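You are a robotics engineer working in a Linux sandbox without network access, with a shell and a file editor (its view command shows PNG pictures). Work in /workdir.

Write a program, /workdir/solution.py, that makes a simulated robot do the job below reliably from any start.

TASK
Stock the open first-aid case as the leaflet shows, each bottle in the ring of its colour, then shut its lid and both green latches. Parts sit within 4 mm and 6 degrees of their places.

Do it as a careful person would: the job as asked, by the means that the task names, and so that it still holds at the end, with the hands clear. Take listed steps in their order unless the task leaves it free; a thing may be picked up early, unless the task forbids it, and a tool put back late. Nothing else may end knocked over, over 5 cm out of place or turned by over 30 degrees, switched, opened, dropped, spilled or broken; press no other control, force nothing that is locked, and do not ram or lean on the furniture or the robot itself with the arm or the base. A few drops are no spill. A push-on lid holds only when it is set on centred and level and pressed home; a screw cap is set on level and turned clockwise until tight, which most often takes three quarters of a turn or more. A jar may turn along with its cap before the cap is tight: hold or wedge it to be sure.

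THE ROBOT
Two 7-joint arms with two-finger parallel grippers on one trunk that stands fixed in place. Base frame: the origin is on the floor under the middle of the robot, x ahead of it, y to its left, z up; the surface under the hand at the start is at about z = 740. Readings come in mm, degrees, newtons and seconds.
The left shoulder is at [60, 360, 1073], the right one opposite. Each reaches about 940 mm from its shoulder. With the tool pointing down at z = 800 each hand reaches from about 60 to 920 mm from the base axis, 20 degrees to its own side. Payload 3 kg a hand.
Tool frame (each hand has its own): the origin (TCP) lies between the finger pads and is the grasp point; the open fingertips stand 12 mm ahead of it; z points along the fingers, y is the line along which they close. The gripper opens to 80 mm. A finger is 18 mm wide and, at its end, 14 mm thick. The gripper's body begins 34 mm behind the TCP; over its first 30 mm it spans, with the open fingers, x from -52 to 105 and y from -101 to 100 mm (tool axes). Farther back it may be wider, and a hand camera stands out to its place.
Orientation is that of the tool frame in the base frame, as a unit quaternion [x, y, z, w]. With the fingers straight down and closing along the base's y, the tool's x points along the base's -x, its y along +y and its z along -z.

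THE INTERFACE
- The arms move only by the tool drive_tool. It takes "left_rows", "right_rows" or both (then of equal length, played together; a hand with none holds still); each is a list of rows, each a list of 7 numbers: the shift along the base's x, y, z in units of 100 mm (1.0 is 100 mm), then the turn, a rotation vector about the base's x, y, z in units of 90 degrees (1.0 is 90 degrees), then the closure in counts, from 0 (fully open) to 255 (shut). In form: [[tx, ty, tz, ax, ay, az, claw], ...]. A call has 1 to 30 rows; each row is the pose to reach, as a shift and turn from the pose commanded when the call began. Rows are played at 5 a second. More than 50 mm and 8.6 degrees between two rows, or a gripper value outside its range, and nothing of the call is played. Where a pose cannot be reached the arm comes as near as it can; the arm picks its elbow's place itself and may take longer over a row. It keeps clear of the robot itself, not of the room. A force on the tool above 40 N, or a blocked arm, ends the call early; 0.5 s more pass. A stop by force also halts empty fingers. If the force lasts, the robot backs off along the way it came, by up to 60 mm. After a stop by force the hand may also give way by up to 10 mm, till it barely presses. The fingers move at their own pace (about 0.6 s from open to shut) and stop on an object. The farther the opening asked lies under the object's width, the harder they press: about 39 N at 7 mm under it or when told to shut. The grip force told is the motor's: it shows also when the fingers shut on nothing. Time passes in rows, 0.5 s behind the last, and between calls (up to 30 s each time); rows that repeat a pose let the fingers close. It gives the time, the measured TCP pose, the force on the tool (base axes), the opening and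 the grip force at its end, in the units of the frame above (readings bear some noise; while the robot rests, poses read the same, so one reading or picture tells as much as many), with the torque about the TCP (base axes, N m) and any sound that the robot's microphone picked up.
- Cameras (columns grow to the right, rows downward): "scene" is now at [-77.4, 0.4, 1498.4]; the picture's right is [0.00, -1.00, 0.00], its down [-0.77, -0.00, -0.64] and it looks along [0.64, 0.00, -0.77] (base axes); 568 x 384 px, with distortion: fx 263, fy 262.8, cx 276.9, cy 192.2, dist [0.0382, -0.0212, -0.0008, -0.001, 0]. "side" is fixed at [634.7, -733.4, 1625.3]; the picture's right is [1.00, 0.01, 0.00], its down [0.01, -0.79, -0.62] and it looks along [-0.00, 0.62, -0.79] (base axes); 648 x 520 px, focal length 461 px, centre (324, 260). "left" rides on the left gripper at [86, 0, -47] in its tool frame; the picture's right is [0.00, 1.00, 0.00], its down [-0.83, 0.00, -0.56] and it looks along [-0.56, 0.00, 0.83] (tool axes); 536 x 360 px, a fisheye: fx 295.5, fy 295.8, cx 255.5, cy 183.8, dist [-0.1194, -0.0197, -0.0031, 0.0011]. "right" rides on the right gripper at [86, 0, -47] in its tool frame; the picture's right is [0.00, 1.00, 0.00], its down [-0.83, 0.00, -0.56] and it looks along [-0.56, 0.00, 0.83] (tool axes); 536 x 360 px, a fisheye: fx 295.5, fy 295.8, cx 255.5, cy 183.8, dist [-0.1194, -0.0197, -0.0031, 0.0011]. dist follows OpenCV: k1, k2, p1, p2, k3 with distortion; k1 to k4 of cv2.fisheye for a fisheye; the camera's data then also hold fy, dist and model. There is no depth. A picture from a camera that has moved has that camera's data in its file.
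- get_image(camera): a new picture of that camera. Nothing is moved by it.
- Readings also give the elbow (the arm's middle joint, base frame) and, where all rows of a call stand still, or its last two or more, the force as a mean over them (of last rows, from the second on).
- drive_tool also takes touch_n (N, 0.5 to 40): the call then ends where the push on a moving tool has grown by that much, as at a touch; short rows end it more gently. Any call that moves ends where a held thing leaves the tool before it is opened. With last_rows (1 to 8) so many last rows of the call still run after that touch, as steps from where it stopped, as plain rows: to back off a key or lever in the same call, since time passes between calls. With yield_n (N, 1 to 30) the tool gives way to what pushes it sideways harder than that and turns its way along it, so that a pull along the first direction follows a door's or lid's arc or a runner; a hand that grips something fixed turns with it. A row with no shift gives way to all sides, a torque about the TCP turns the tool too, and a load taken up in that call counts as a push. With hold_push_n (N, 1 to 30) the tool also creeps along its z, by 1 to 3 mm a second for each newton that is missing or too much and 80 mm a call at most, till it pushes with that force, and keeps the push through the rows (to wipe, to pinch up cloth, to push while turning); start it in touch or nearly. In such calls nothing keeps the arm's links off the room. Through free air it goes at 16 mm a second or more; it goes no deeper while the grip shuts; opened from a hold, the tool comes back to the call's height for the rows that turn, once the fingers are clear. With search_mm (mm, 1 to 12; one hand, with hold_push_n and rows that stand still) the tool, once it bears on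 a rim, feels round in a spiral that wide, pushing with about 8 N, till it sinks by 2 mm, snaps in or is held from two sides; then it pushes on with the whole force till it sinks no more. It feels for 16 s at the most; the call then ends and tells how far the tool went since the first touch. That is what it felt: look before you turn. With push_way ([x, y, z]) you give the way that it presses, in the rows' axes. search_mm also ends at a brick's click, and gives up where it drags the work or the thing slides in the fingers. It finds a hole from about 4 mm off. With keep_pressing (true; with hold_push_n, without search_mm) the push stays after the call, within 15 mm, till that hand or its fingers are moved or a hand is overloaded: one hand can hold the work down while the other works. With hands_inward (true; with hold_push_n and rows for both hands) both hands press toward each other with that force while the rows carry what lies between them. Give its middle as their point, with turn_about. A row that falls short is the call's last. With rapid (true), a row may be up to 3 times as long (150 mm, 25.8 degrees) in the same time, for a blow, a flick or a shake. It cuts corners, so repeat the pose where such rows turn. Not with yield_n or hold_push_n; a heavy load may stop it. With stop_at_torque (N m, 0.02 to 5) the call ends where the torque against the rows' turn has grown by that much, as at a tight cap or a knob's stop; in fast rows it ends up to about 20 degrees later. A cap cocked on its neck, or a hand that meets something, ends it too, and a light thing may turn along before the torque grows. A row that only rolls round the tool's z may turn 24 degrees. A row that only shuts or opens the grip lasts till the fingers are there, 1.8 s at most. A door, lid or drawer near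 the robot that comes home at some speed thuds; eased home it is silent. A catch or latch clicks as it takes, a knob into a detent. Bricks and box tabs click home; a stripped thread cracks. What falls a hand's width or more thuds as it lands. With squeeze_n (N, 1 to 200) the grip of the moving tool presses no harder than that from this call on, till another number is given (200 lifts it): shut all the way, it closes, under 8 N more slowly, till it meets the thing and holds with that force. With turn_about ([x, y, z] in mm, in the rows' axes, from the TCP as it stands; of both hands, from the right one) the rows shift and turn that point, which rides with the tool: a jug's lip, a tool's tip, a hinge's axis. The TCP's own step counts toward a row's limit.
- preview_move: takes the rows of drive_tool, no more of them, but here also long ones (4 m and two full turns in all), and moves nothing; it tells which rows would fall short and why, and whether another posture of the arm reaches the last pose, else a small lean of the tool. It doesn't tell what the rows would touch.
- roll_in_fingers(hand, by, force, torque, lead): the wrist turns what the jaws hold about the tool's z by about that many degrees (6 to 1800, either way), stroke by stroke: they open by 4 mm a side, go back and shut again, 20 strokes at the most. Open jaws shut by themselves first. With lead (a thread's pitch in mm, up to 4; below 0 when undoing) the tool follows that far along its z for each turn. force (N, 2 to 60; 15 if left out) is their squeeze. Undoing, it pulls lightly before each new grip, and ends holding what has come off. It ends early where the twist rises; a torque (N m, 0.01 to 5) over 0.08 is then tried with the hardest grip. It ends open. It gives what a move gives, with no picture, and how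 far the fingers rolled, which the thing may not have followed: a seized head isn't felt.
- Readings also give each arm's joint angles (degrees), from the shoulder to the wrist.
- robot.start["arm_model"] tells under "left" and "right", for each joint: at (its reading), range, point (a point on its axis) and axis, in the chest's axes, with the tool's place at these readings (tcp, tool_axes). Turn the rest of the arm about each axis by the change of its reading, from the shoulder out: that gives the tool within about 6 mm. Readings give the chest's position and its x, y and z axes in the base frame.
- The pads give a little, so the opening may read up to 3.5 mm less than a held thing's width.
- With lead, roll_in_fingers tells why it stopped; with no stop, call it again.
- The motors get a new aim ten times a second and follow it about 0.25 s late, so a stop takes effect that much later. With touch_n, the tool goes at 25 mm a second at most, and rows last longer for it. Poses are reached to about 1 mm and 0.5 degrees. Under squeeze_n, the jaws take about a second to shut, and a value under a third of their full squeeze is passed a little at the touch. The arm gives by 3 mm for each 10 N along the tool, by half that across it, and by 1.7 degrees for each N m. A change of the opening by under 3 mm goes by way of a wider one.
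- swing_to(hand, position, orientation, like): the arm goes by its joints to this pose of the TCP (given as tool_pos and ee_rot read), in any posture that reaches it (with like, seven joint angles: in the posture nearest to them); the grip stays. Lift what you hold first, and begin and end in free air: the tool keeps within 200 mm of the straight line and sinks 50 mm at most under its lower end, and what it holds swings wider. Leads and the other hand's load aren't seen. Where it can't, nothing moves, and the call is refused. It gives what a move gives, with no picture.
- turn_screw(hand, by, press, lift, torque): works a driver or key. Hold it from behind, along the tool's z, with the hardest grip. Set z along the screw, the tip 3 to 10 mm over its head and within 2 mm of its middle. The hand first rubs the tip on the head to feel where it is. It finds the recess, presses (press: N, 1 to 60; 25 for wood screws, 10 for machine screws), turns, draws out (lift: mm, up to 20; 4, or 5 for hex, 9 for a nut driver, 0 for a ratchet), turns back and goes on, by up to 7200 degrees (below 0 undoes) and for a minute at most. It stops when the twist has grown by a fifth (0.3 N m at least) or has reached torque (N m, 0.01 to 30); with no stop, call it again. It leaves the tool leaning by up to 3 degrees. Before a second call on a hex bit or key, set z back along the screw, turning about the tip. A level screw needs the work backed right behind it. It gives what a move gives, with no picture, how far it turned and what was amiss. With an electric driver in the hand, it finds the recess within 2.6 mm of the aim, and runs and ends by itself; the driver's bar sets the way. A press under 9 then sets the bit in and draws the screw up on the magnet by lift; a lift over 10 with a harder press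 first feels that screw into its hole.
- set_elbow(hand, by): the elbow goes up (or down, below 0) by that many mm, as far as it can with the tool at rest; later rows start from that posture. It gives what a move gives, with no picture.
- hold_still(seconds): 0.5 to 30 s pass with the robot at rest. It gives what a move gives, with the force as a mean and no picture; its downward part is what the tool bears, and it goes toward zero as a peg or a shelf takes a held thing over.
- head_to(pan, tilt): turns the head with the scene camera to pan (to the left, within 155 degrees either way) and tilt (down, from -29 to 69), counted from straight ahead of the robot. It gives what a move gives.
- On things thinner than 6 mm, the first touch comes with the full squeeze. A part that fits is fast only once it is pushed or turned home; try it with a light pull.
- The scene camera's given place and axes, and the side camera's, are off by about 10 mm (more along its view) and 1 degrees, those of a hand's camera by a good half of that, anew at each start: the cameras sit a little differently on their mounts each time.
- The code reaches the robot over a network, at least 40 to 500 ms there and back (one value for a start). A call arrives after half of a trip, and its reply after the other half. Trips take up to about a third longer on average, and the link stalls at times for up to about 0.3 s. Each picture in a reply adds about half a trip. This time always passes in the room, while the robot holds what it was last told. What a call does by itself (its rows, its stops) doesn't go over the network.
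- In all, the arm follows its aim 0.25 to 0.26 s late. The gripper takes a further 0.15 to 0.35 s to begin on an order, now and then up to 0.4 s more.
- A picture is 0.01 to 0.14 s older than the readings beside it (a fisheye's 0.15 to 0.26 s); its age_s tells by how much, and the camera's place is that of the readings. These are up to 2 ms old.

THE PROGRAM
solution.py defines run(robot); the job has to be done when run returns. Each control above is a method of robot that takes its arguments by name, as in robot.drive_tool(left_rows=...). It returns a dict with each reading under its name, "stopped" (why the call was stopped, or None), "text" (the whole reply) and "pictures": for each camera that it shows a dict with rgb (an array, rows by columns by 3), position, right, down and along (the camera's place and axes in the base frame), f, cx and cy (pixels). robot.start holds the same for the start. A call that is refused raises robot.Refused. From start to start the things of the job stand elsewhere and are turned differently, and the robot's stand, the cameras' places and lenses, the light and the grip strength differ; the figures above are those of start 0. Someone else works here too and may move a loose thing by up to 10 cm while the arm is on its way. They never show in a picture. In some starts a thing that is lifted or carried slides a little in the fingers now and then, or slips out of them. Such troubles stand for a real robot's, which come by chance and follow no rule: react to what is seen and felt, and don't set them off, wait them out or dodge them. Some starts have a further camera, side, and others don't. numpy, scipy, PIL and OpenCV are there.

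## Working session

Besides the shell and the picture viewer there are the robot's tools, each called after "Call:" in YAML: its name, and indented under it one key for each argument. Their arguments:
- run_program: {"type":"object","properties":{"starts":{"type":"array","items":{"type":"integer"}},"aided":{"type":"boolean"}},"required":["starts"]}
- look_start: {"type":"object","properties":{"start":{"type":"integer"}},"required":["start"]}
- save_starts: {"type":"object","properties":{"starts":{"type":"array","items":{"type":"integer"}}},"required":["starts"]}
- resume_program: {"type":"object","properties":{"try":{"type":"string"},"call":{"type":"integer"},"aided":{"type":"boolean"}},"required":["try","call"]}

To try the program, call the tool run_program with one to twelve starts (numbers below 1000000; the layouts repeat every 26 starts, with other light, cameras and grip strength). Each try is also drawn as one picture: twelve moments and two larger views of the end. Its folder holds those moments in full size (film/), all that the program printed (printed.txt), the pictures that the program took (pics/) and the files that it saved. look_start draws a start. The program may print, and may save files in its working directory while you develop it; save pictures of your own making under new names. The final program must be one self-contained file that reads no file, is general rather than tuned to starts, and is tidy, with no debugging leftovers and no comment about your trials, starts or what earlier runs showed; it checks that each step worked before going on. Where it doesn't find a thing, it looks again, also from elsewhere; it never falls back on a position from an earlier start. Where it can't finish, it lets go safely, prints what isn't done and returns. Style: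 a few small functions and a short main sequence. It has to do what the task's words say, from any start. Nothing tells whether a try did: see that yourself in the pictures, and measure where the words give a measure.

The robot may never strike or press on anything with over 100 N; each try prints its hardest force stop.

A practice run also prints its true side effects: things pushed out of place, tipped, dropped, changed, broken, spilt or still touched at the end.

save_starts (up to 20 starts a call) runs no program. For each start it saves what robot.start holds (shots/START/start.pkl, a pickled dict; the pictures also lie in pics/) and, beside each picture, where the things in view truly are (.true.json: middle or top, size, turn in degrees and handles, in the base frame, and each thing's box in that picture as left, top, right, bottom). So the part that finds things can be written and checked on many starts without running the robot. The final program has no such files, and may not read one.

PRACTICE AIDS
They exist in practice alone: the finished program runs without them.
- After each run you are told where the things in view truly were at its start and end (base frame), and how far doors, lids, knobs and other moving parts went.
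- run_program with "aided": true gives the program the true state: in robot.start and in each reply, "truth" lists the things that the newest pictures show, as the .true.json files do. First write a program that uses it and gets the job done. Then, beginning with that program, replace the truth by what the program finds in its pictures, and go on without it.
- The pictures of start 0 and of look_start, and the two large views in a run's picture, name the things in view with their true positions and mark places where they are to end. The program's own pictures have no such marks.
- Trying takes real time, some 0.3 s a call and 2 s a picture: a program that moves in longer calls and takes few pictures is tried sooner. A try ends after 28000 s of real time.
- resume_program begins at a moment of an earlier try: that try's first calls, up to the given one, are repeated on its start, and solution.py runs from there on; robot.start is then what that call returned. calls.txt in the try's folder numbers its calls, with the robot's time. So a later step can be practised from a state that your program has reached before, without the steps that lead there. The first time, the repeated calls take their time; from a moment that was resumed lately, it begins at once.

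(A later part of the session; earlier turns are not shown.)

```bash
cd /workdir && ls && wc -l src/*.py && cat mk.sh
```

```text
a.log
att.py
b.log
b1
b1.py
b1a.txt
b1b.txt
b2.py
b3.py
base0.py
bench.py
build0.sh
cal.pkl
cal0.py
cal2.pkl
chk.py
col.pkl
data
det.py
det2.py
deta.pkl
deta.txt
detb.pkl
detb.txt
detc.pkl
dev.py
drops.py
drops0.pkl
e1.py
e10.py
e11.py
e2.py
e3.py
e4.py
e5.py
e6.py
e7.py
e8.py
e9.py
ed.py
ev.py
fa.txt
fb.txt
feas.py
feas2.py
feas3.py
feas4.py
final.py
final_try.py
fit2.py
fitm.py
geo.py
kin.py
lg.sh
lid_x.py
lint.py
mapv.py
mk.sh
mkres.py
o1.txt
o2.txt
pics
rk.py
rp.py
runs
s7.pkl
sheet.py
shots
sl.py
solution.py
src
src_bak1
src_bak2
src_bak3
src_bak4
src_bak5
src_bak6
src_bak7
st1.py
st2.py
start0
survey_x.py
t.py
t1.py
t10.py
t11.py
t12.py
t13.py
t14.py
t15.py
t16.py
t17.py
t18.py
t19.py
t2.py
t20.py
t21.py
t22.py
t23.py
t24.py
t3.py
t4.py
t5.py
t6.py
t7.py
t8.py
t9.py
tidy_037.py
util.py
v
v1.png
v1.py
v2.py
v3.png
v3.py
v4.png
v5.png
x.py
x1.py
x2.py
x_rel.py
z_dev.py
    93 src/a_geometry.py
   290 src/b_parts.py
    92 src/c_kin.py
   210 src/d_arm.py
   198 src/e_view.py
   173 src/f_find.py
   299 src/g_plan.py
   321 src/h_world.py
   106 src/i_way.py
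   461 src/j_handle.py
   175 src/k_stock.py
   108 src/l_shut.py
    77 src/m_main.py
  2603 total
cd /workdir; cat src/*.py z_dev.py > solution.py; python -c "import ast;ast.parse(open('solution.py').read())"; python -m pyflakes solution.py 2>/dev/null | head
```

```bash
cd /workdir && cat src/g_plan.py
```

```text
# ---------------------------------------------------------------- planning moves

def tightness(room):
    return 12 / (np.maximum(room, 0) + 1)


def best_postures(space, pose):
    """The cost and posture of the easiest few clear ways to hold the tool at a pose; none close before the other arm."""
    postures = space.arm.chain.postures(pose)
    costs = space.arm.awkwardness(postures) + abs(postures - space.arm.posture).max(1) / 200
    easiest = np.argsort(costs)[:40]
    if not len(easiest) or pose[1, 3] * space.arm.mirror > pose[0, 3] - 100:
        return []
    rooms = space.link_room(postures[easiest])
    costs = costs[easiest] + tightness(rooms / 2)
    return [(costs[index], postures[easiest[index]]) for index in np.argsort(costs) if rooms[index] > 0][:5:2]


def lifts(space, posture):
    """Clear paths up from a posture, to several heights, with their lengths."""
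    chain = space.arm.chain
    pose = chain.tool(posture)
    inward = unit((chain.shoulder - pose[:3, 3]) * [1, 1, 0])
    enough = min(space.room(posture[None], -99) - 1, 2)
    found = [(0, posture[None])]
    for height in (50, 110, 180, 260, 350):
        for back in (0, 50, 120) * bool(pose[2, 3] + height < TABLE + 560):
            path = chain.follow(posture, shift(*(UP * height + inward * back)) @ pose)
            if path is not None and space.room(path[::-2], enough) >= enough:
                found.append((height + back, path))
                break
    return found


def crossings(ups, downs, chance):
    """Ways to try from any of some paths up to any of some paths down, each with the room it should have:
    straight across at first, then by a detour."""
    ways = [(up, down) for (_, up), (_, down) in sorted(product(ups, downs), key=lambda way: way[0][0] + way[1][0])]
    for enough, (up, down) in product((AMPLE, 12, 5), ways):
        yield enough, up, [up[-1], down[-1]], down
    for enough in np.linspace(15, 1, 200):
        up, down = ways[chance.integers(len(ways))]
        detour = up[-1] + (down[-1] - up[-1]) * chance.uniform(0, 1, 7) + chance.normal(0, 10, 7)
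        yield enough, up, [up[-1], detour, down[-1]], down


def through(stops, weights):
    """Postures on the way through some others, after the first; the larger the weights of the joints, the more."""
    return np.vstack([np.linspace(start, end, int(norm((end - start) * weights)) + 2)[1:] for start, end in zip(stops, stops[1:])])


def clear_ways(space, posture):
    """Clear ways to a posture, lowest first: a path up, postures to swing through, and a path down."""
    arm = space.arm
    for enough, up, stops, down in crossings(lifts(space, arm.posture), lifts(space, posture), arm.chance):
        path = np.vstack([stops[0], through(stops, np.array([6, 5, 5, 5, 3, 3, 1.5]) / 10)])
        if arm.chain.slack(stops[1]) > 1 and space.room(path, enough) >= enough:
            yield up, through(stops, np.array([2, 2, 2, 2, 2, 2, 1]) / 170), down


def edge_out(space):
    """Moves the tool a little up and away from the robot, where there is room for that."""
    arm = space.arm
    for step in arm.chance.normal((40, -30 * arm.mirror, 20), 40, (12, 3)):
        path = arm.chain.follow(arm.posture, shift(*step) @ arm.pose)
        if path is not None and space.room(path[1:], 8) >= 8:
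            return arm.drive(shift(*step) @ arm.pose, pace=5, touch_n=5)
    return None


def travel(space, posture):
    """Takes the arm to a posture by the lowest clear way, or by others where the robot balks at it."""
    arm, space = space.arm, space.beside(space.arm.other.posture)
    for skipped in (0, 1, 3, 8, 0):
        ways = list(islice(clear_ways(space, posture), skipped + 1))
        if not ways:
            break
        up, stops, down = ways[-1]
        with suppress(Balked):
            arm.move(*[arm.chain.tool(top) for top in up[1:][-1:]])
            for stop in stops:
                arm.swing(stop, insist=skipped == 8)
            return arm.move(*[arm.chain.tool(end) for end in down[:-1][:1]])
    arm.shunned.append(posture)
    edge_out(space)
    raise Trouble("there is no clear way for the arm")


def go_to(space, poses):
    """Takes the tool to the first of some poses that it can get to."""
    space = space.beside(space.arm.other.posture)
    for pose in poses:
        if pose is space.arm.pose:
            return None
        for _, posture in best_postures(space, pose)[:1]:
            if space.room(posture[None], 15) >= 15:
                return travel(space, posture)
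    raise Trouble("the arm cannot get there")


class Approach:
    """A way into a tool pose: the shifts from the pose to pass and the postures on the way, outermost first."""

    def __init__(self, cost, shifts=(), postures=(), twin=None):
        self.cost, self.shifts, self.postures, self.twin = cost, shifts, postures, twin

    def __bool__(self):
        return len(self.shifts) > 0


def way_out(space, loaded, pose, posture, shifts):
    """The room and the postures on a way out of a pose. The load counts after the first leg."""
    room, postures = AMPLE, [posture]
    for step in [shifts[0] * 0.8 + shifts[-1] * 0.2] + [shifts[-1] + UP * height for height in range(0, 280, 45)]:
        room = min(room, loaded.hand_room(shift(*step) @ pose)) if room > 0 else room
    for index, step in enumerate(shifts):
        path = space.arm.chain.follow(postures[-1], shift(*step) @ pose) if room > 0 else None
        if path is None:
            return -1, None
        room = min(room, (loaded if index else space).room(path[1:]))
        postures += list(path[1:])
    return room, np.array(postures)


def best_approach(space, loaded, options, exits, bound):
    """The cheapest approach to any of some options, each a cost, a tool pose and the twin it is for."""
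    best = Approach(bound)
    starts = [(cost + effort, pose, twin, posture) for cost, pose, twin in options
              for effort, posture in best_postures(space, pose)]
    for cost, pose, twin, posture in sorted(starts, key=lambda start: start[0])[:18]:
        for detour, shifts in exits(pose):
            if cost + detour + 1.5 < best.cost and next(space.patience, None):
                room, postures = way_out(space, loaded, pose, posture, shifts)
                if room > 0 and cost + detour + tightness(room) < best.cost:
                    best = Approach(cost + detour + tightness(room), shifts[::-1], postures[::-1], twin)
    return best


def within_reach(arm, pose, roll=8):
    """Whether the arm reaches a pose that points down, with the jaws no more than roll degrees off the level."""
    return pose[2, 2] < -0.4 and abs(pose[2, 1]) < np.sin(np.radians(roll)) and len(arm.chain.postures(pose)) > 0


RELEASE, OVERSHOOT, HOPELESS = 3.6, 19, 70.0
MAKESHIFTS = [(0, False, 0, 0), (5, True, 0, 0), (9, True, 3, 0), (12, True, 3, 15), (12, True, 3, -15)]


def pick_opening(width, snug=False):
    return min(width + (6 if snug else 16 if width < 40 or 50 < width < 54 else 10), 80)


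def load_points(item, grip):
    """Points on an item in the frame of the tool that grips it."""
    return moved(inv(grip.pose), item.shape.skin[::3])


def plan_pick(space, item, grip, takes, bound):
    """The approach to a grip on an item, taken in any of some ways. It is first lifted out of what it stands in."""
    def exits(pose):
        aside = [turn(z=yaw)[:3, 0] * far + UP * 22 for far in (70, 130) for yaw in range(0, 360, 45)]
        ways = [(0, UP * 47), (1, pose[:3, 2] * -70), *[(3, step) for step in aside if item.base is None]]
        return [(cost, [first, first + step]) for cost, step in ways]

    first = UP * (28 if item.base is None else max(TABLE + 100 - item.skin[:, 2].min(), 28))
    empty, loaded = space.with_hand(pick_opening(grip.width, grip.snug)), space.with_hand(grip.width, load_points(item, grip))
    takes = [(cost, item.pose @ twin @ grip.pose, twin) for cost, twin in takes]
    rooms = [(empty.hand_room(take[1]), *take) for take in takes if within_reach(space.arm, take[1], 55)]
    options = [(cost + tightness(room), pose, twin) for room, cost, pose, twin in rooms if room > 0.5]
    return best_approach(empty, loaded, options, exits, bound)


def release_height(space, item, width, pose):
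    """How far above a tool pose the fingers first have room to let go, and the cost of that; None if too high.
    They overshoot as they open, so room for that is preferred."""
    for more, penalty in (OVERSHOOT, 0), (RELEASE, 6):
        empty = space.with_hand(width + more)
        if empty.hand_room(shift(z=item.drop) @ pose) > 0.4:
            for height in range(0, item.drop + 1, 2):
                room = empty.hand_room(shift(z=height) @ pose)
                if room > 0.4:
                    return height + max(3 - room, 0) * (height > 0), penalty + height / 4 + tightness(room) / 3
    return None


def plan_place(space, item, grip, frame, berths, bound=HOPELESS):
    """The approach for letting an item go over any of some berths in a frame."""
    def exits(pose):
        return [(0, [UP * max(TABLE + 125 - moved(pose, loaded.load)[:, 2].min(), 60)])]

    loaded, options = space.with_hand(grip.width, load_points(item, grip)), []
    for berth in berths:
        pose = frame @ berth @ grip.pose
        release = within_reach(space.arm, pose) and release_height(space, item, grip.width, pose)
        if release:
            options.append((release[1], shift(z=release[0]) @ pose, berth))
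    return best_approach(space.with_hand(grip.width + RELEASE), loaded, options, exits, bound)


def plan_fetch(space, item, grips, takes, direct, bound):
    """The best of some grips on an item and the approach to it, or None. A direct grip also suits the item's seat."""
    best = None
    for grip in grips:
        if grip.cost + 7 > bound:
            break
        if space.with_hand(pick_opening(grip.width, grip.snug)).clears(moved(inv(grip.pose), item.shape.skin)):
            pick, cost = plan_pick(space, item, grip, takes, bound - grip.cost - 3), grip.cost
            if pick and direct:
                place = plan_place(space, item, grip, item.host.pose, item.berths, bound - cost - pick.cost)
                cost, pick = cost + place.cost, place and pick
            if pick:
                pick.cost += cost
                best, bound = (grip, pick), pick.cost - 1
    return best


def cross_holds(item):
    """Ways to close the jaws across a piece of an item: a point in it, a direction, the width there,
    and how far the fingertips may reach past the point."""
    (x, y, _), (length, breadth, height) = item.shape.middle, item.shape.size
    if item.round and height < 60:
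        yield from [(item.shape.middle, UP * end, height, -6) for end in SIDES]
    whole = [block("", x, y, (0, height), length / 2, breadth / 2)[1]] * (not item.round)
    for x, y, low, high, half_x, half_y, corner, _ in np.unique([*item.shape.pieces, *whole], axis=0):
        halves, is_disc = np.array([half_x, half_y, (high - low) / 2]), corner == half_x
        for across in [twin[:3, 0] for twin in ROUND] if is_disc else [*np.eye(3), *-np.eye(3)]:
            width, free = 2 * (corner if is_disc else abs(across) @ halves), UP if is_disc else 1 - abs(across)
            if width < 72 and high - low > 3:
                for point in product(*[spread(-span, span, 16) for span in np.maximum(halves - 8, 0) * free]):
                    yield np.add(point, (x, y, (low + high) / 2)), across, width, min(halves[free > 0].min() / 2, 6)


def rough_grips(space, item):
    """Grips on any piece of an item that the hand has room for, however it lies. Where room is short,
    the fingers are snug round it, go less deep, or come askew."""
    down = -item.pose[2, :3]
    for (point, across, width, depth), pitch in product(cross_holds(item), range(-60, 61, 15)):
        if abs(across @ down) < (0.55 if item.round else 0.8):
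            aside = unit(np.cross(across, down))
            hold = posed(np.c_[aside, across, np.cross(aside, across)], point) @ turn(y=pitch)
            cost = (pitch / 25) ** 2 + abs(across @ down) * 10 + norm(point - item.shape.middle) / 12
            for extra, snug, shallower, skew in MAKESHIFTS:
                pose = hold @ turn(x=skew) @ shift(z=depth - shallower + abs(np.radians(skew)) * width / 2 - 12)
                if (space.with_hand(pick_opening(width, snug)).hand_room(item.pose @ pose) > 0.5
                        and space.with_hand(width + 4.5 + abs(skew) / 4).clears(moved(inv(pose), item.shape.skin))):
                    yield Grip(cost + extra, pose, width, snug)
                    break


def stances(item, grip):
    """The poses in which an item can be stood on the table by a grip; none if the hand would have to point up or aside."""
    lie = min((item.lies[0] @ twin for twin in item.twins), key=lambda lie: abs((lie @ grip.pose)[2, 1]) + (lie @ grip.pose)[2, 2])
    tool = lie @ grip.pose
    fits = tool[2, 2] < -0.45 and abs(tool[2, 1]) < 0.135 and lowest(np.r_[HAND_BOXES, [CAMERA_BOX], FINGER_BOXES], tool) > 3
    return [twin @ lie for twin in ROUND] * int(fits)


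def proper_grips(space, item):
    return [grip for grip in item.grips if stances(item, grip)], item.takes


def any_grips(space, item):
    """All grips on an item as it lies, and how to take them. Those by which it can be stood up are cheaper."""
    grips = [grip._replace(cost=grip.cost + 10 * (not stances(item, grip)) + 8 * (item.round and abs(grip.pose[2, 1])))
             for grip in rough_grips(space, item)]
    return sorted(grips, key=lambda grip: grip.cost), [(0, np.eye(4))]


def direct_grips(space, item):
    return item.grips, item.takes


def second_grips(space, item, grip):
    """The proper grips that the other hand has room for while an item is held by a grip, cheapest first."""
    first, second = moved(grip.pose, hand_shape(pick_opening(grip.width)).skin), space.with_hand(pick_opening(item.grips[0].width))
    for (cost, pose, width, _), twin in product(item.grips, item.twins[::1 + 2 * item.round]):
        pose = twin @ pose
        if (angle(pose[:3, 2], grip.pose[:3, 2]) > 65 and second.clears(moved(inv(pose), first), 8)
                and second.clears(moved(inv(pose), item.shape.skin))):
            yield Grip(cost, pose, width)


def plan_stroke(spaces, options):
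    """The cheapest way to pass a row of tool poses, each in its own space, from 75 mm over the first on.
    Each option is a cost, the poses and the twin it is for."""
    best, arm = Approach(HOPELESS), spaces[0].arm
    for cost, poses, twin in options:
        if cost + 4 < best.cost and all(space.hand_room(pose) > 1 for space, pose in zip(spaces, poses)):
            for _, posture in best_postures(spaces[0], shift(z=75) @ poses[0]):
                postures, room = [posture], spaces[0].link_room(posture[None])[0]
                for space, pose in zip(spaces, poses):
                    path = arm.chain.follow(postures[-1], pose) if room > 1 else None
                    room = -1 if path is None else min(room, space.room(path[-1:]))
                    postures += [] if path is None else [path[-1]]
                total = cost + arm.awkwardness(np.array(postures)).max() + tightness(room)
                if room > 1 and total < best.cost:
                    best = Approach(total, [UP * 75, UP * 20], postures, twin)
    return best
```

```bash
cd /workdir && cat src/j_handle.py
```

```text
# ---------------------------------------------------------------- handling one item

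IN_HAND = np.array([4, 0.3, 4, 0.4, 4, 0.4])
MEETING_GAP = 150
PACKS = CARTON, WIPES
SLIDES = list(product((0, 6, 12, 18, -6, -12, -18), (0, 8, -8, 16, -16)))


def flat_freedom(part):
    upright = part.round and abs(part.pose[2, 2]) > 0.5
    return FLAT * [1, 1, 1, 1, 1, 0.001 if upright else 1]


def fit_level(world, part, views, tries=ANEW, sure=0.0):
    """The score and the pose of a part that rests about where it was. It is sought from all round there too if it
    scores less than is sure, or if it is a pack in the case, whose print is easily taken for its edges."""
    def fit(aside, weight):
        guess, others = world.stand_in(part)
        guess.pose = shift(*aside) @ part.pose
        share = track(guess, views, others, flat_freedom(part), tries=tries)
        return share * agreement(guess, views, others) ** 0.5 * weight, guess.pose

    fits, packed = [fit((0, 0), 1)], part.shape in PACKS and part.base is world.case
    if packed or fits[0][0] < sure:
        reach, weight = (7, 0.95) if packed else (10, 0.7)
        fits += [fit(aside, weight) for aside in product((-reach, 0, reach), repeat=2) if any(aside)]
    return max(fits, key=lambda fit: fit[0])


def spot(world, part, views, tries=ANEW, enough=0.2):
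    """Measures anew a part that rests on something. Tells whether it is still about where it was."""
    if not views:
        return False
    score, pose = fit_level(world, part, views, tries, 0 if tries is STILL else 0.33 if part is world.case else 0.45)
    before = part.pose  # log
    if score >= enough:
        part.pose = pose
    log("spot", part, views, score, step_to(before, pose))
    return score >= enough


def in_sight(world, part, view):
    """Whether a picture should show a good deal of a part."""
    return len(view.edges(part, world.solids(part) + [world.lid])[0]) > min(0.6 * len(part.shape.rims), 60)


def watch_table(world, view, *but):
    """Marks as lost the items on the table that a picture should show and doesn't."""
    for item in world.items:
        if not item.lost and item.base is None and item not in but and norm(view.eye - item.middle) < 350:
            if in_sight(world, item, view):
                score = agreement(item, [view], world.solids(item) + [world.lid])
                if score < 0.3:
                    log("watch", item, [view], score)
                item.lost = score < 0.05


def watch_hosts(world, item, views, tries=ANEW):
    """Measures anew what an item is to go into."""
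    for host in dict.fromkeys([world.case, item.host]):
        if any(in_sight(world, host, view) for view in views):
            if not spot(world, host, views, tries if host is world.case else STILL) and tries is not STILL:
                world.case.lost = True
                raise Trouble(f"the {host.name} is not where it was")


def fit_load(world, arm, views, far=False):
    """The share of the held item's edges that the pictures show, and its pose: sought near where it was,
    or as far as it may have slid and turned in the fingers. The fewer edges show, the more a new pose has to gain."""
    item, others, axes = arm.held, world.solids(arm.held), arm.pose[:3, :3]
    starts, fits = [item.pose], []
    if far:
        hunt = Hunt(views, item.shape, others)
        starts += hunt.guesses(item.centred, (20, 0, 20, 0, 25, 0), axes, 3)
        starts += [arm.pose @ shift(*axes[2] * [-sunk, 0, -sunk]) @ turn(y=turned) @ item.offset for sunk, turned in SLIDES]
    for start in starts:
        guess = copy(item)
        guess.pose = start
        share, gap = track(guess, views, others, IN_HAND, axes), item.gap_to(guess.pose)
        count = sum(len(view.edges(guess, others)[0]) for view in views)
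        doubt = min(gap / 5, 1) * 1.4 / np.sqrt(count + 1) + min(gap / 400, 0.08)
        fits.append((share - doubt + (hunt.gain(guess.pose) if far else 0), share - min(gap / 80, 0.08), guess.pose))
    _, share, pose = max(fits, key=lambda fit: fit[0])
    log("load", item, views, fits[0][1], share, step_to(item.offset, inv(arm.pose) @ pose))
    return share, pose


def holds(arm, width):
    return abs(arm.width + 1 - width) < min(4, width * 0.6)


def come_to(world, arm, part, grip, approach):
    """Brings the tool to a grip on a part, looking at the part on the way in."""
    travel(world.space(arm), approach.postures[0])
    planned = part.centred
    for step in approach.shifts:
        arm.move(shift(*step) @ part.pose @ grip, pace=5, rest=1, touch_n=5)
        view = arm.look()
        part.lost = not spot(world, part, [view])
        watch_table(world, view, part)
        if part.lost or norm(step_to(planned, part.centred)) > 7:
            raise Trouble(f"the {part.name} is not where it was")
    part.lost = bool(arm.drive(part.pose @ grip, pace=3, rest=2, touch_n=4))
    if part.lost:
        raise Trouble(f"the fingers did not get to the {part.name}")


def take_hold(world, arm, item, grip):
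    """Shuts the fingers on an item, and notes how it sits in them. Tells whether they have it."""
    arm.jaws(0)
    view = arm.look()
    if not holds(arm, grip.width):
        log("missed", item, [view], arm.width)
        arm.jaws(pick_opening(grip.width, grip.snug))
        return False
    seen = inv(arm.pose) @ item.pose
    meant = min((inv(twin @ grip.pose) for twin in item.twins), key=lambda pose: norm(step_to(pose, seen)))
    item.pose = arm.pose @ nudged(meant, step_to(meant, seen) * [1, 0, 1, 0, 1, 0])
    item.imprint, arm.held = view.imprint(item, world.solids(item)), item
    item.put_on(arm)
    item.width, item.seated, item.doubted, item.tries, item.shoves = grip.width, False, False, 0, 0
    log("grip", item, [view], arm.width, step_to(meant, seen), len(item.imprint[0]))
    return True


def pick_up(world, arm, item, grip, approach):
    arm.jaws(pick_opening(grip.width, grip.snug))
    come_to(world, arm, item, approach.twin @ grip.pose, approach)
    item.lost = not take_hold(world, arm, item, grip)
    if item.lost:
        raise Trouble(f"the fingers missed the {item.name}")
    first, *rest = [shift(*step) @ arm.aim for step in approach.shifts[::-1]]
    arm.move(first, pace=4)
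    arm.move(*rest, pace=10)


def entry_height(space, item, goal):
    """How far above a pose an item that is lowered first comes close to anything."""
    near = space.points[space.tree.query_ball_point(moved(goal, item.shape.middle), norm(item.shape.size) / 2 + 70)]
    return next((height for height in range(90, 0, -2)
                 if item.shape.distance(moved(inv(shift(z=height) @ goal), near)).min() < 3.2), 0)


def side_poses(world, arm):
    """The poses from which the other arm's camera would see a held item from its side, best first."""
    item, helper = arm.held, arm.other
    screens = [Part("hand", hand_shape(item.width), arm.pose), world.case, *world.latches]
    rims = moved(item.pose, item.shape.rims[::4, :3])

    def worth(pose):
        eye, along = (pose @ helper.mount)[:3, [3, 2]].T
        clear = ~np.any([part.hides(eye, rims) for part in screens], axis=0) * (1 - world.lid.hides(eye, rims) / 2)
        broadside = abs(unit(eye - item.middle) @ arm.pose[:3, 1])
        return clear.mean() * broadside * (angle(along, item.middle - eye) < 22) * 300 / norm(eye - item.middle)

    toward = np.degrees(np.arctan2(*(item.middle - helper.chain.shoulder)[1::-1]))
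    poses = [helper.looking(item.middle, toward + aside, dip, distance)
             for distance, dip, aside in product((280, 340, 400), (45, 32), range(-100, 101, 20))]
    rated = [(worth(helper.pose) * 1.5, helper.pose)] + [(worth(pose), pose) for pose in poses]
    return [pose for value, pose in sorted(rated, key=lambda pair: -pair[0]) if value > 0.06]


def side_views(world, arm):
    """A picture of what an arm holds, taken by the other arm and lined up on the case; none if there is no way to."""
    helper, known = arm.other, world.case.pose
    try:
        go_to(world.space(helper), side_poses(world, arm))
    except Trouble:
        return []
    view = helper.look()
    if in_sight(world, world.case, view):
        world.case.lost = not spot(world, world.case, [view], enough=0.12)
        log("side", arm.held, [view], step_to(known, world.case.pose))
        if world.case.lost:
            raise Trouble("the case is not where it was")
        if world.case.gap_to(known) < 4:
            view.tool = known @ inv(world.case.pose) @ view.tool
        if world.case.gap_to(known) < (4 if arm.held is world.tray else 12):
            world.case.pose = known
    return [view]


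def watch_load(world, arm, tries=STILL):
    """Measures the held item's hosts, and how it sits in the fingers. The other arm looks too if the item
    seems to have slid, is too thin to tell, or hides the case."""
    item, views, hides = arm.held, [arm.look()], arm.held is world.tray
    if not holds(arm, item.width):
        raise Trouble(f"the {item.name} has slipped out")
    if not hides:
        watch_hosts(world, item, views, tries)
    if item.width < 5:
        views = []
    else:
        share, pose = fit_load(world, arm, views)
        if share > 0.5 and item.gap_to(pose) < 1.5:
            item.pose = pose if len(item.imprint[0]) > 600 else item.pose
            if hides and tries is not STILL:
                side_views(world, arm)
            return
    sides = side_views(world, arm)
    share, pose = fit_load(world, arm, views + sides, far=True) if views + sides else (0, item.pose)
    if share > 0.3:
        item.pose, item.imprint = pose, None
        item.imprint = views and views[0].imprint(item, world.solids(item))


def show_load(world, arm):
    """Holds an item up in free air, and measures from several sides how it sits in the fingers."""
    item, helper = arm.held, arm.other
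    item.doubted = False
    go_to(world.space(arm), [shift(x, -80 * arm.mirror, TABLE + height) @ downward(yaw)
                             for height, x, yaw in product((280, 360, 440), (450, 550), (0, 25, -25))])
    views = [arm.look()]
    with suppress(Trouble):
        for _ in range(2):
            go_to(world.space(helper), [pose for pose in side_poses(world, arm)
                                        if all(norm((pose - view.tool)[:3, 3]) > 140 for view in views)])
            views.append(helper.look())
    item.imprint = None
    share, pose = fit_load(world, arm, views, far=True)
    if share > 0.3:
        item.pose = pose
    item.imprint = views[0].imprint(item, world.solids(item)) if item.width >= 5 else None


def way_off(arm, tare):
    """Presses the held item a little on what it has met, and gives a small level step away from that."""
    arm.drive(shift(z=-0.8) @ arm.aim, rest=1)
    force, torque = arm.weigh() - tare
    foot = UP * (arm.held.skin[:, 2].min() - arm.pose[2, 3]) / 1000
    away = force - np.cross(UP, torque - np.cross(foot, force)) / 0.08
    log("met", arm.held, [], (inv(arm.held.host.pose) @ arm.held.pose)[:3, 3], *[row @ arm.held.host.pose[:3, :3] for row in (force, torque * 10, away)])
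    return np.r_[unit(away[:2]) * 0.7, 0, 0, 0, np.clip(torque[2] * 4, -0.2, 0.2)] * (norm(force) > 0.5)


def feel_down(arm, goal, entry):
    """Lowers the tool toward a goal, slowly round the height of entry. Where the held item meets
    something it is eased off that. Gives how far aside the goal was moved for it."""
    tare, aside = arm.weigh(), np.zeros(6)
    for _ in range(5):
        end, height = nudged(goal, aside), (arm.aim - goal)[2, 3]
        if not arm.drive(shift(z=np.clip(entry - 9, 0, max(height - 5, 0))) @ end, pace=0.6, touch_n=1.6):
            arm.drive(end, pace=2, rest=1, touch_n=3)
        height = (arm.pose - goal)[2, 3]
        if height < 3.5 or not holds(arm, arm.held.width):
            break
        aside += way_off(arm, tare)
        arm.move(shift(z=height + 2) @ end, shift(z=height + 2) @ nudged(goal, aside), pace=1, rest=4)
    return aside


def insert(world, arm, berth):
    """Lowers the held item into its host, till the pictures show it where it can be let go, or else well inside."""
    item, planned, aside = arm.held, arm.held.offset, np.zeros(6)

    def over(height):
        return shift(z=height) @ nudged(item.host.pose @ berth @ inv(item.offset), aside)

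    watch_load(world, arm, LIKELY_STILL)
    entry = entry_height(world.space(arm), item, item.host.pose @ berth)
    for slack in (0, 0, entry - 7, entry - 7):
        release = release_height(world.space(arm), item, item.width, item.host.pose @ berth @ inv(item.offset))
        if not release or norm(step_to(planned, item.offset)[3:]) > 5:
            raise Trouble(f"the grip on the {item.name} no longer suits")
        top, end = max(entry, release[0]), release[0] or -1
        arm.move(over(top + 4), pace=5, rest=2, touch_n=3)
        watch_load(world, arm)
        arm.move(over(top + 3), pace=1, rest=3, touch_n=3)
        aside += feel_down(arm, over(end), entry - end)
        watch_load(world, arm)
        log("down", item, [], entry, end, aside, (arm.pose - over(end))[2, 3], item.gap_to(over(end) @ item.offset))
        if (item.skin - moved(over(release[0]) @ item.offset, item.shape.skin))[:, 2].max() < max(slack - release[0], 5):
            return
        arm.move(shift(z=4) @ arm.aim, pace=2)
    raise Trouble(f"the {item.name} does not go in")


def let_go(world, arm, base, offset):
    """Opens the fingers as far as there is room, and lifts them clear. The item comes to rest at an offset in a base."""
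    item, space = arm.held, world.space(arm)
    item.base, item.offset, arm.held = base, offset, None
    arm.jaws(item.width + next((more for more in (14, 8) if space.with_hand(item.width + more).hand_room(arm.pose) > 2.5), RELEASE))
    arm.move(shift(z=30) @ arm.aim, pace=4)


def inspect(world, item, views):
    """Measures an item that should rest in its host: level on its seat, or else higher or tilted.
    It is lost if it is not about there."""
    others, seat, fits = world.solids(item), item.pose, []
    level = fit_level(world, item, views)[1] if item.shape in PACKS else seat
    for item.pose, freedom, bonus in [(level, flat_freedom(item), 0.15), *[(shift(z=rise) @ seat, LOOSE, 0) for rise in range(0, 25, 6)]]:
        fits.append((track(item, views, others, freedom) + bonus, item.pose))
        if fits[0][0] > 0.7:
            break
    share, item.pose = max(fits, key=lambda fit: fit[0])
    item.lost = share < 0.4 or agreement(item, views, others) < 0.1
    item.check_seat()
    log("insp", item, views, fits[0][0] - 0.15, share, step_to(inv(item.host.pose) @ seat, item.offset), item.miss(), agreement(item, views, others))


def put_in(world, arm, approach):
    """Takes the held item to its seat, and looks at how it sits there."""
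    item = arm.held
    item.tries += 1
    travel(world.space(arm), approach.postures[0])
    insert(world, arm, approach.twin)
    let_go(world, arm, item.host, approach.twin)
    views = [arm.look()]
    arm.move(shift(z=45) @ arm.aim, pace=12)
    views.append(arm.look())
    watch_hosts(world, item, views)
    inspect(world, item, views)
    if item.seated:
        item.offset = approach.twin


def spare_spots(world, arm, item, lies, taken, for_other):
    """Free spots on the table well within an arm's reach, the roomiest and nearest first, each
    with those of some ways to lie for which it has room."""
    spots = table_grid([(260, -500), (820, 560)], cell=20).reshape(-1, 3)
    things = cKDTree(np.vstack([world.space(arm, item).points[::3], *taken])[:, :2])
    rooms = things.query(spots[:, :2])[0] - np.median(item.shape.size) / 2
    reaches = norm((spots - arm.chain.shoulder)[:, :2], axis=1)
    costs = norm(spots - item.middle, axis=1) / 8 - np.minimum(rooms, 40 + item.shape.size.max() / 2) + np.maximum(reaches - 680, 0)
    costs += for_other * np.maximum(norm((spots - arm.other.chain.shoulder)[:, :2], axis=1) - 650, 0)
    fit = (rooms > 10) & (reaches > 300) & (reaches < 770) & world.on_table(spots, item.shape.size.max() / 2 + 40)
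    for spot in spots[fit][np.argsort(costs[fit])]:
        roomy = [lie for lie in lies if things.query((moved(lie, item.shape.rims[::3, :3]) + spot)[:, :2])[0].min() > 10]
        if roomy:
            yield shift(*spot), roomy


def set_aside(world, arm, taken=(), for_other=False):
    """Sets the held item down on a free spot of the table, upright if the grip allows. The spot is off some points
    that are taken, and may have to suit the other arm too."""
    item, space, hanging = arm.held, world.space(arm), downward() @ arm.held.offset
    height = max(-moved(hanging, item.shape.skin)[:, 2].min(), 12.5)
    lies = stances(item, item.grip) or [twin @ shift(z=height) @ hanging for twin in ROUND]
    for frame, roomy in islice(spare_spots(world, arm, item, lies, taken, for_other), 25):
        approach = plan_place(space, item, item.grip, frame, roomy)
        if approach:
            travel(space, approach.postures[0])
            watch_load(world, arm)
            pose = frame @ approach.twin @ item.grip.pose
            if not arm.drive(shift(z=6) @ pose, pace=5, touch_n=4):
                arm.drive(shift(z=-2) @ pose, pace=1.5, touch_n=3)
            let_go(world, arm, None, frame @ approach.twin)
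            return
    raise Trouble(f"there is no free spot for the {item.name}")


def plan_meeting(spaces, tools):
    """The cost for two arms to come straight ahead to two tool poses, and the postures that they start from."""
    cost, paths = 0, []
    for space, tool in zip(spaces, tools):
        back = tool @ shift(z=-MEETING_GAP)
        starts = best_postures(space, back) if min(space.hand_room(tool), space.hand_room(back)) >= AMPLE else []
        paths.append(space.arm.chain.follow(starts[0][1], tool) if starts else None)
        if paths[-1] is None or space.link_room(paths[-1]).min() < 10:
            return np.inf, None
        cost += space.arm.awkwardness(paths[-1]).max() + (tool[2, 3] - TABLE) / 200
    room = min(space.beside(other[-1]).link_room(own[0])[0] for space, own, other in zip(spaces, paths, paths[::-1]))
    return cost if room > 12 else np.inf, [path[0] for path in paths]


def plan_handover(world, giver):
    """The grip that the other hand is to take on a held item, the item's pose for that, and the arms' postures before."""
    item, chance = giver.held, giver.chance
    spaces = world.space(giver), world.space(giver.other, item)
    grips = [grip._replace(cost=grip.cost + plan_place(spaces[1], item, grip, item.host.pose, item.berths, 30).cost)
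             for grip in islice(second_grips(spaces[1], item, item.grip), 30)]
    meetings = []
    for grip in sorted(grips, key=lambda grip: grip.cost)[:4] * 600:
        place = chance.uniform((380, -150, TABLE + 180), (620, 150, TABLE + 450))
        pose = posed(Rotation.random(None, chance).as_matrix(), place)
        tools = pose @ item.grip.pose, pose @ grip.pose
        if all(tool[2, 2] < 0.15 and tool[1, 2] * space.arm.mirror > 0.2 for space, tool in zip(spaces, tools)):
            cost, postures = plan_meeting(spaces, tools)
            meetings += [(cost + grip.cost, grip, pose, postures)] if cost < HOPELESS else []
    log("meet", item, [], len(grips), len(meetings), min([meeting[0] for meeting in meetings], default=0))
    return min(meetings, key=lambda meeting: meeting[0])[1:] if meetings else None


def hand_over(world, giver, grip, pose, postures):
    """Passes the held item to the other hand."""
    item, taker, views = giver.held, giver.other, []
    taker.jaws(pick_opening(grip.width))
    travel(world.space(giver), postures[0])
    giver.move(pose @ item.grip.pose, pace=15)
    travel(world.space(taker), postures[1])
    for back in (MEETING_GAP, 60):
        taker.move(item.pose @ grip.pose @ shift(z=-back), pace=8, touch_n=5)
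        views.append(taker.look())
    share, pose = fit_load(world, giver, views + [giver.look()], far=item.shape.size.min() > 5)
    item.pose, opening = pose if share > 0.3 else item.pose, pick_opening(item.width)
    leaver = taker
    if holds(giver, item.width) and not taker.drive(item.pose @ grip.pose @ shift(z=-30), item.pose @ grip.pose, pace=3, rest=2, touch_n=4):
        if take_hold(world, taker, item, grip):
            giver.held, leaver, item.doubted = None, giver, True
            giver.jaws(opening)
    leaver.move(leaver.aim @ shift(z=-MEETING_GAP), pace=8)
    if leaver is taker:
        raise Trouble(f"the {item.name} did not change hands")


def slide_case(world, goal, arm, approach):
    """Pinches the case's front wall and slides it over the table."""
    arm.jaws(WALL_OPENING)
    come_to(world, arm, world.case, approach.twin, approach)
    arm.jaws(0)
    world.case.put_on(arm)
    stopped = arm.drive(*[pose @ approach.twin for pose in slide_path(world.case.pose, goal)], pace=5, rest=2, touch_n=25)
    world.case.put_on(None)
    log("slid", world.case, [], arm.width, stopped)
    arm.jaws(WALL_OPENING)
    arm.move(shift(z=90) @ arm.aim, pace=8)
    world.case.lost = not spot(world, world.case, [arm.look()])


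def plan_drag(space, item, goal):
    """The approach by which a fingertip can press on an item and follow it to a goal, and the opening for that."""
    shape = item.shape
    tops = shape.skin[shape.normals @ item.pose[2, :3] > 0.98]
    spots = np.array([tops[near].mean(0) for near in cKDTree(tops).query_ball_point(tops[::len(tops) // 24 + 1], 12)])
    middle = shape.middle + item.pose[2, :3] * shape.size / 2
    for points, opening, pitch in [([middle], 0, 0), (spots, 0, 0), (spots, 80, 0), (spots, 0, 20), (spots, 0, 40)]:
        hand, options = space.with_hand(opening), []
        for point, twin in product(moved(item.pose, points), ROUND):
            pose = shift(*point) @ twin @ downward(0, pitch) @ shift(0, opening * 0.58, -12)
            pose = shift(z=point[2] + 3 - lowest(hand.fingers, pose)) @ pose
            room = min(hand.hand_room(pose), hand.hand_room(goal @ inv(item.pose) @ pose))
            if room > 3.5 and hand.clears(moved(inv(pose), item.skin)):
                options.append((tightness(room) + norm(point - item.middle) / 15, pose, inv(item.pose) @ pose))
        approach = best_approach(hand, hand, options, lambda _: [(0, [UP * 60]), (1, [UP * 25])], HOPELESS)
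        if approach:
            break
    return approach, opening


def drag(world, arm, item, step):
    """Presses a fingertip on an item and draws it along by a step. Tells whether there was a way to."""
    motion = nudged(item.centred, step) @ inv(item.centred)
    approach, opening = plan_drag(world.space(arm, item), item, motion @ item.pose)
    if approach:
        park(world, arm.other)
        arm.jaws(opening)
        item.shoves += 1
        come_to(world, arm, item, approach.twin, approach)
        arm.drive(shift(z=-6) @ arm.aim, pace=0.7, touch_n=3)
        stopped = arm.drive(motion @ shift(z=-2) @ arm.pose, pace=max(norm(step) / 15, 1), rest=2)
        log("drag", item, [], step, stopped)
        item.nudge(step)
        arm.move(shift(*approach.shifts[0]) @ arm.aim, pace=8)
        views = [arm.look()]
        if item.base:
            watch_hosts(world, item, views)
        item.lost = not spot(world, item, views)
        item.check_seat()
    return bool(approach)
```

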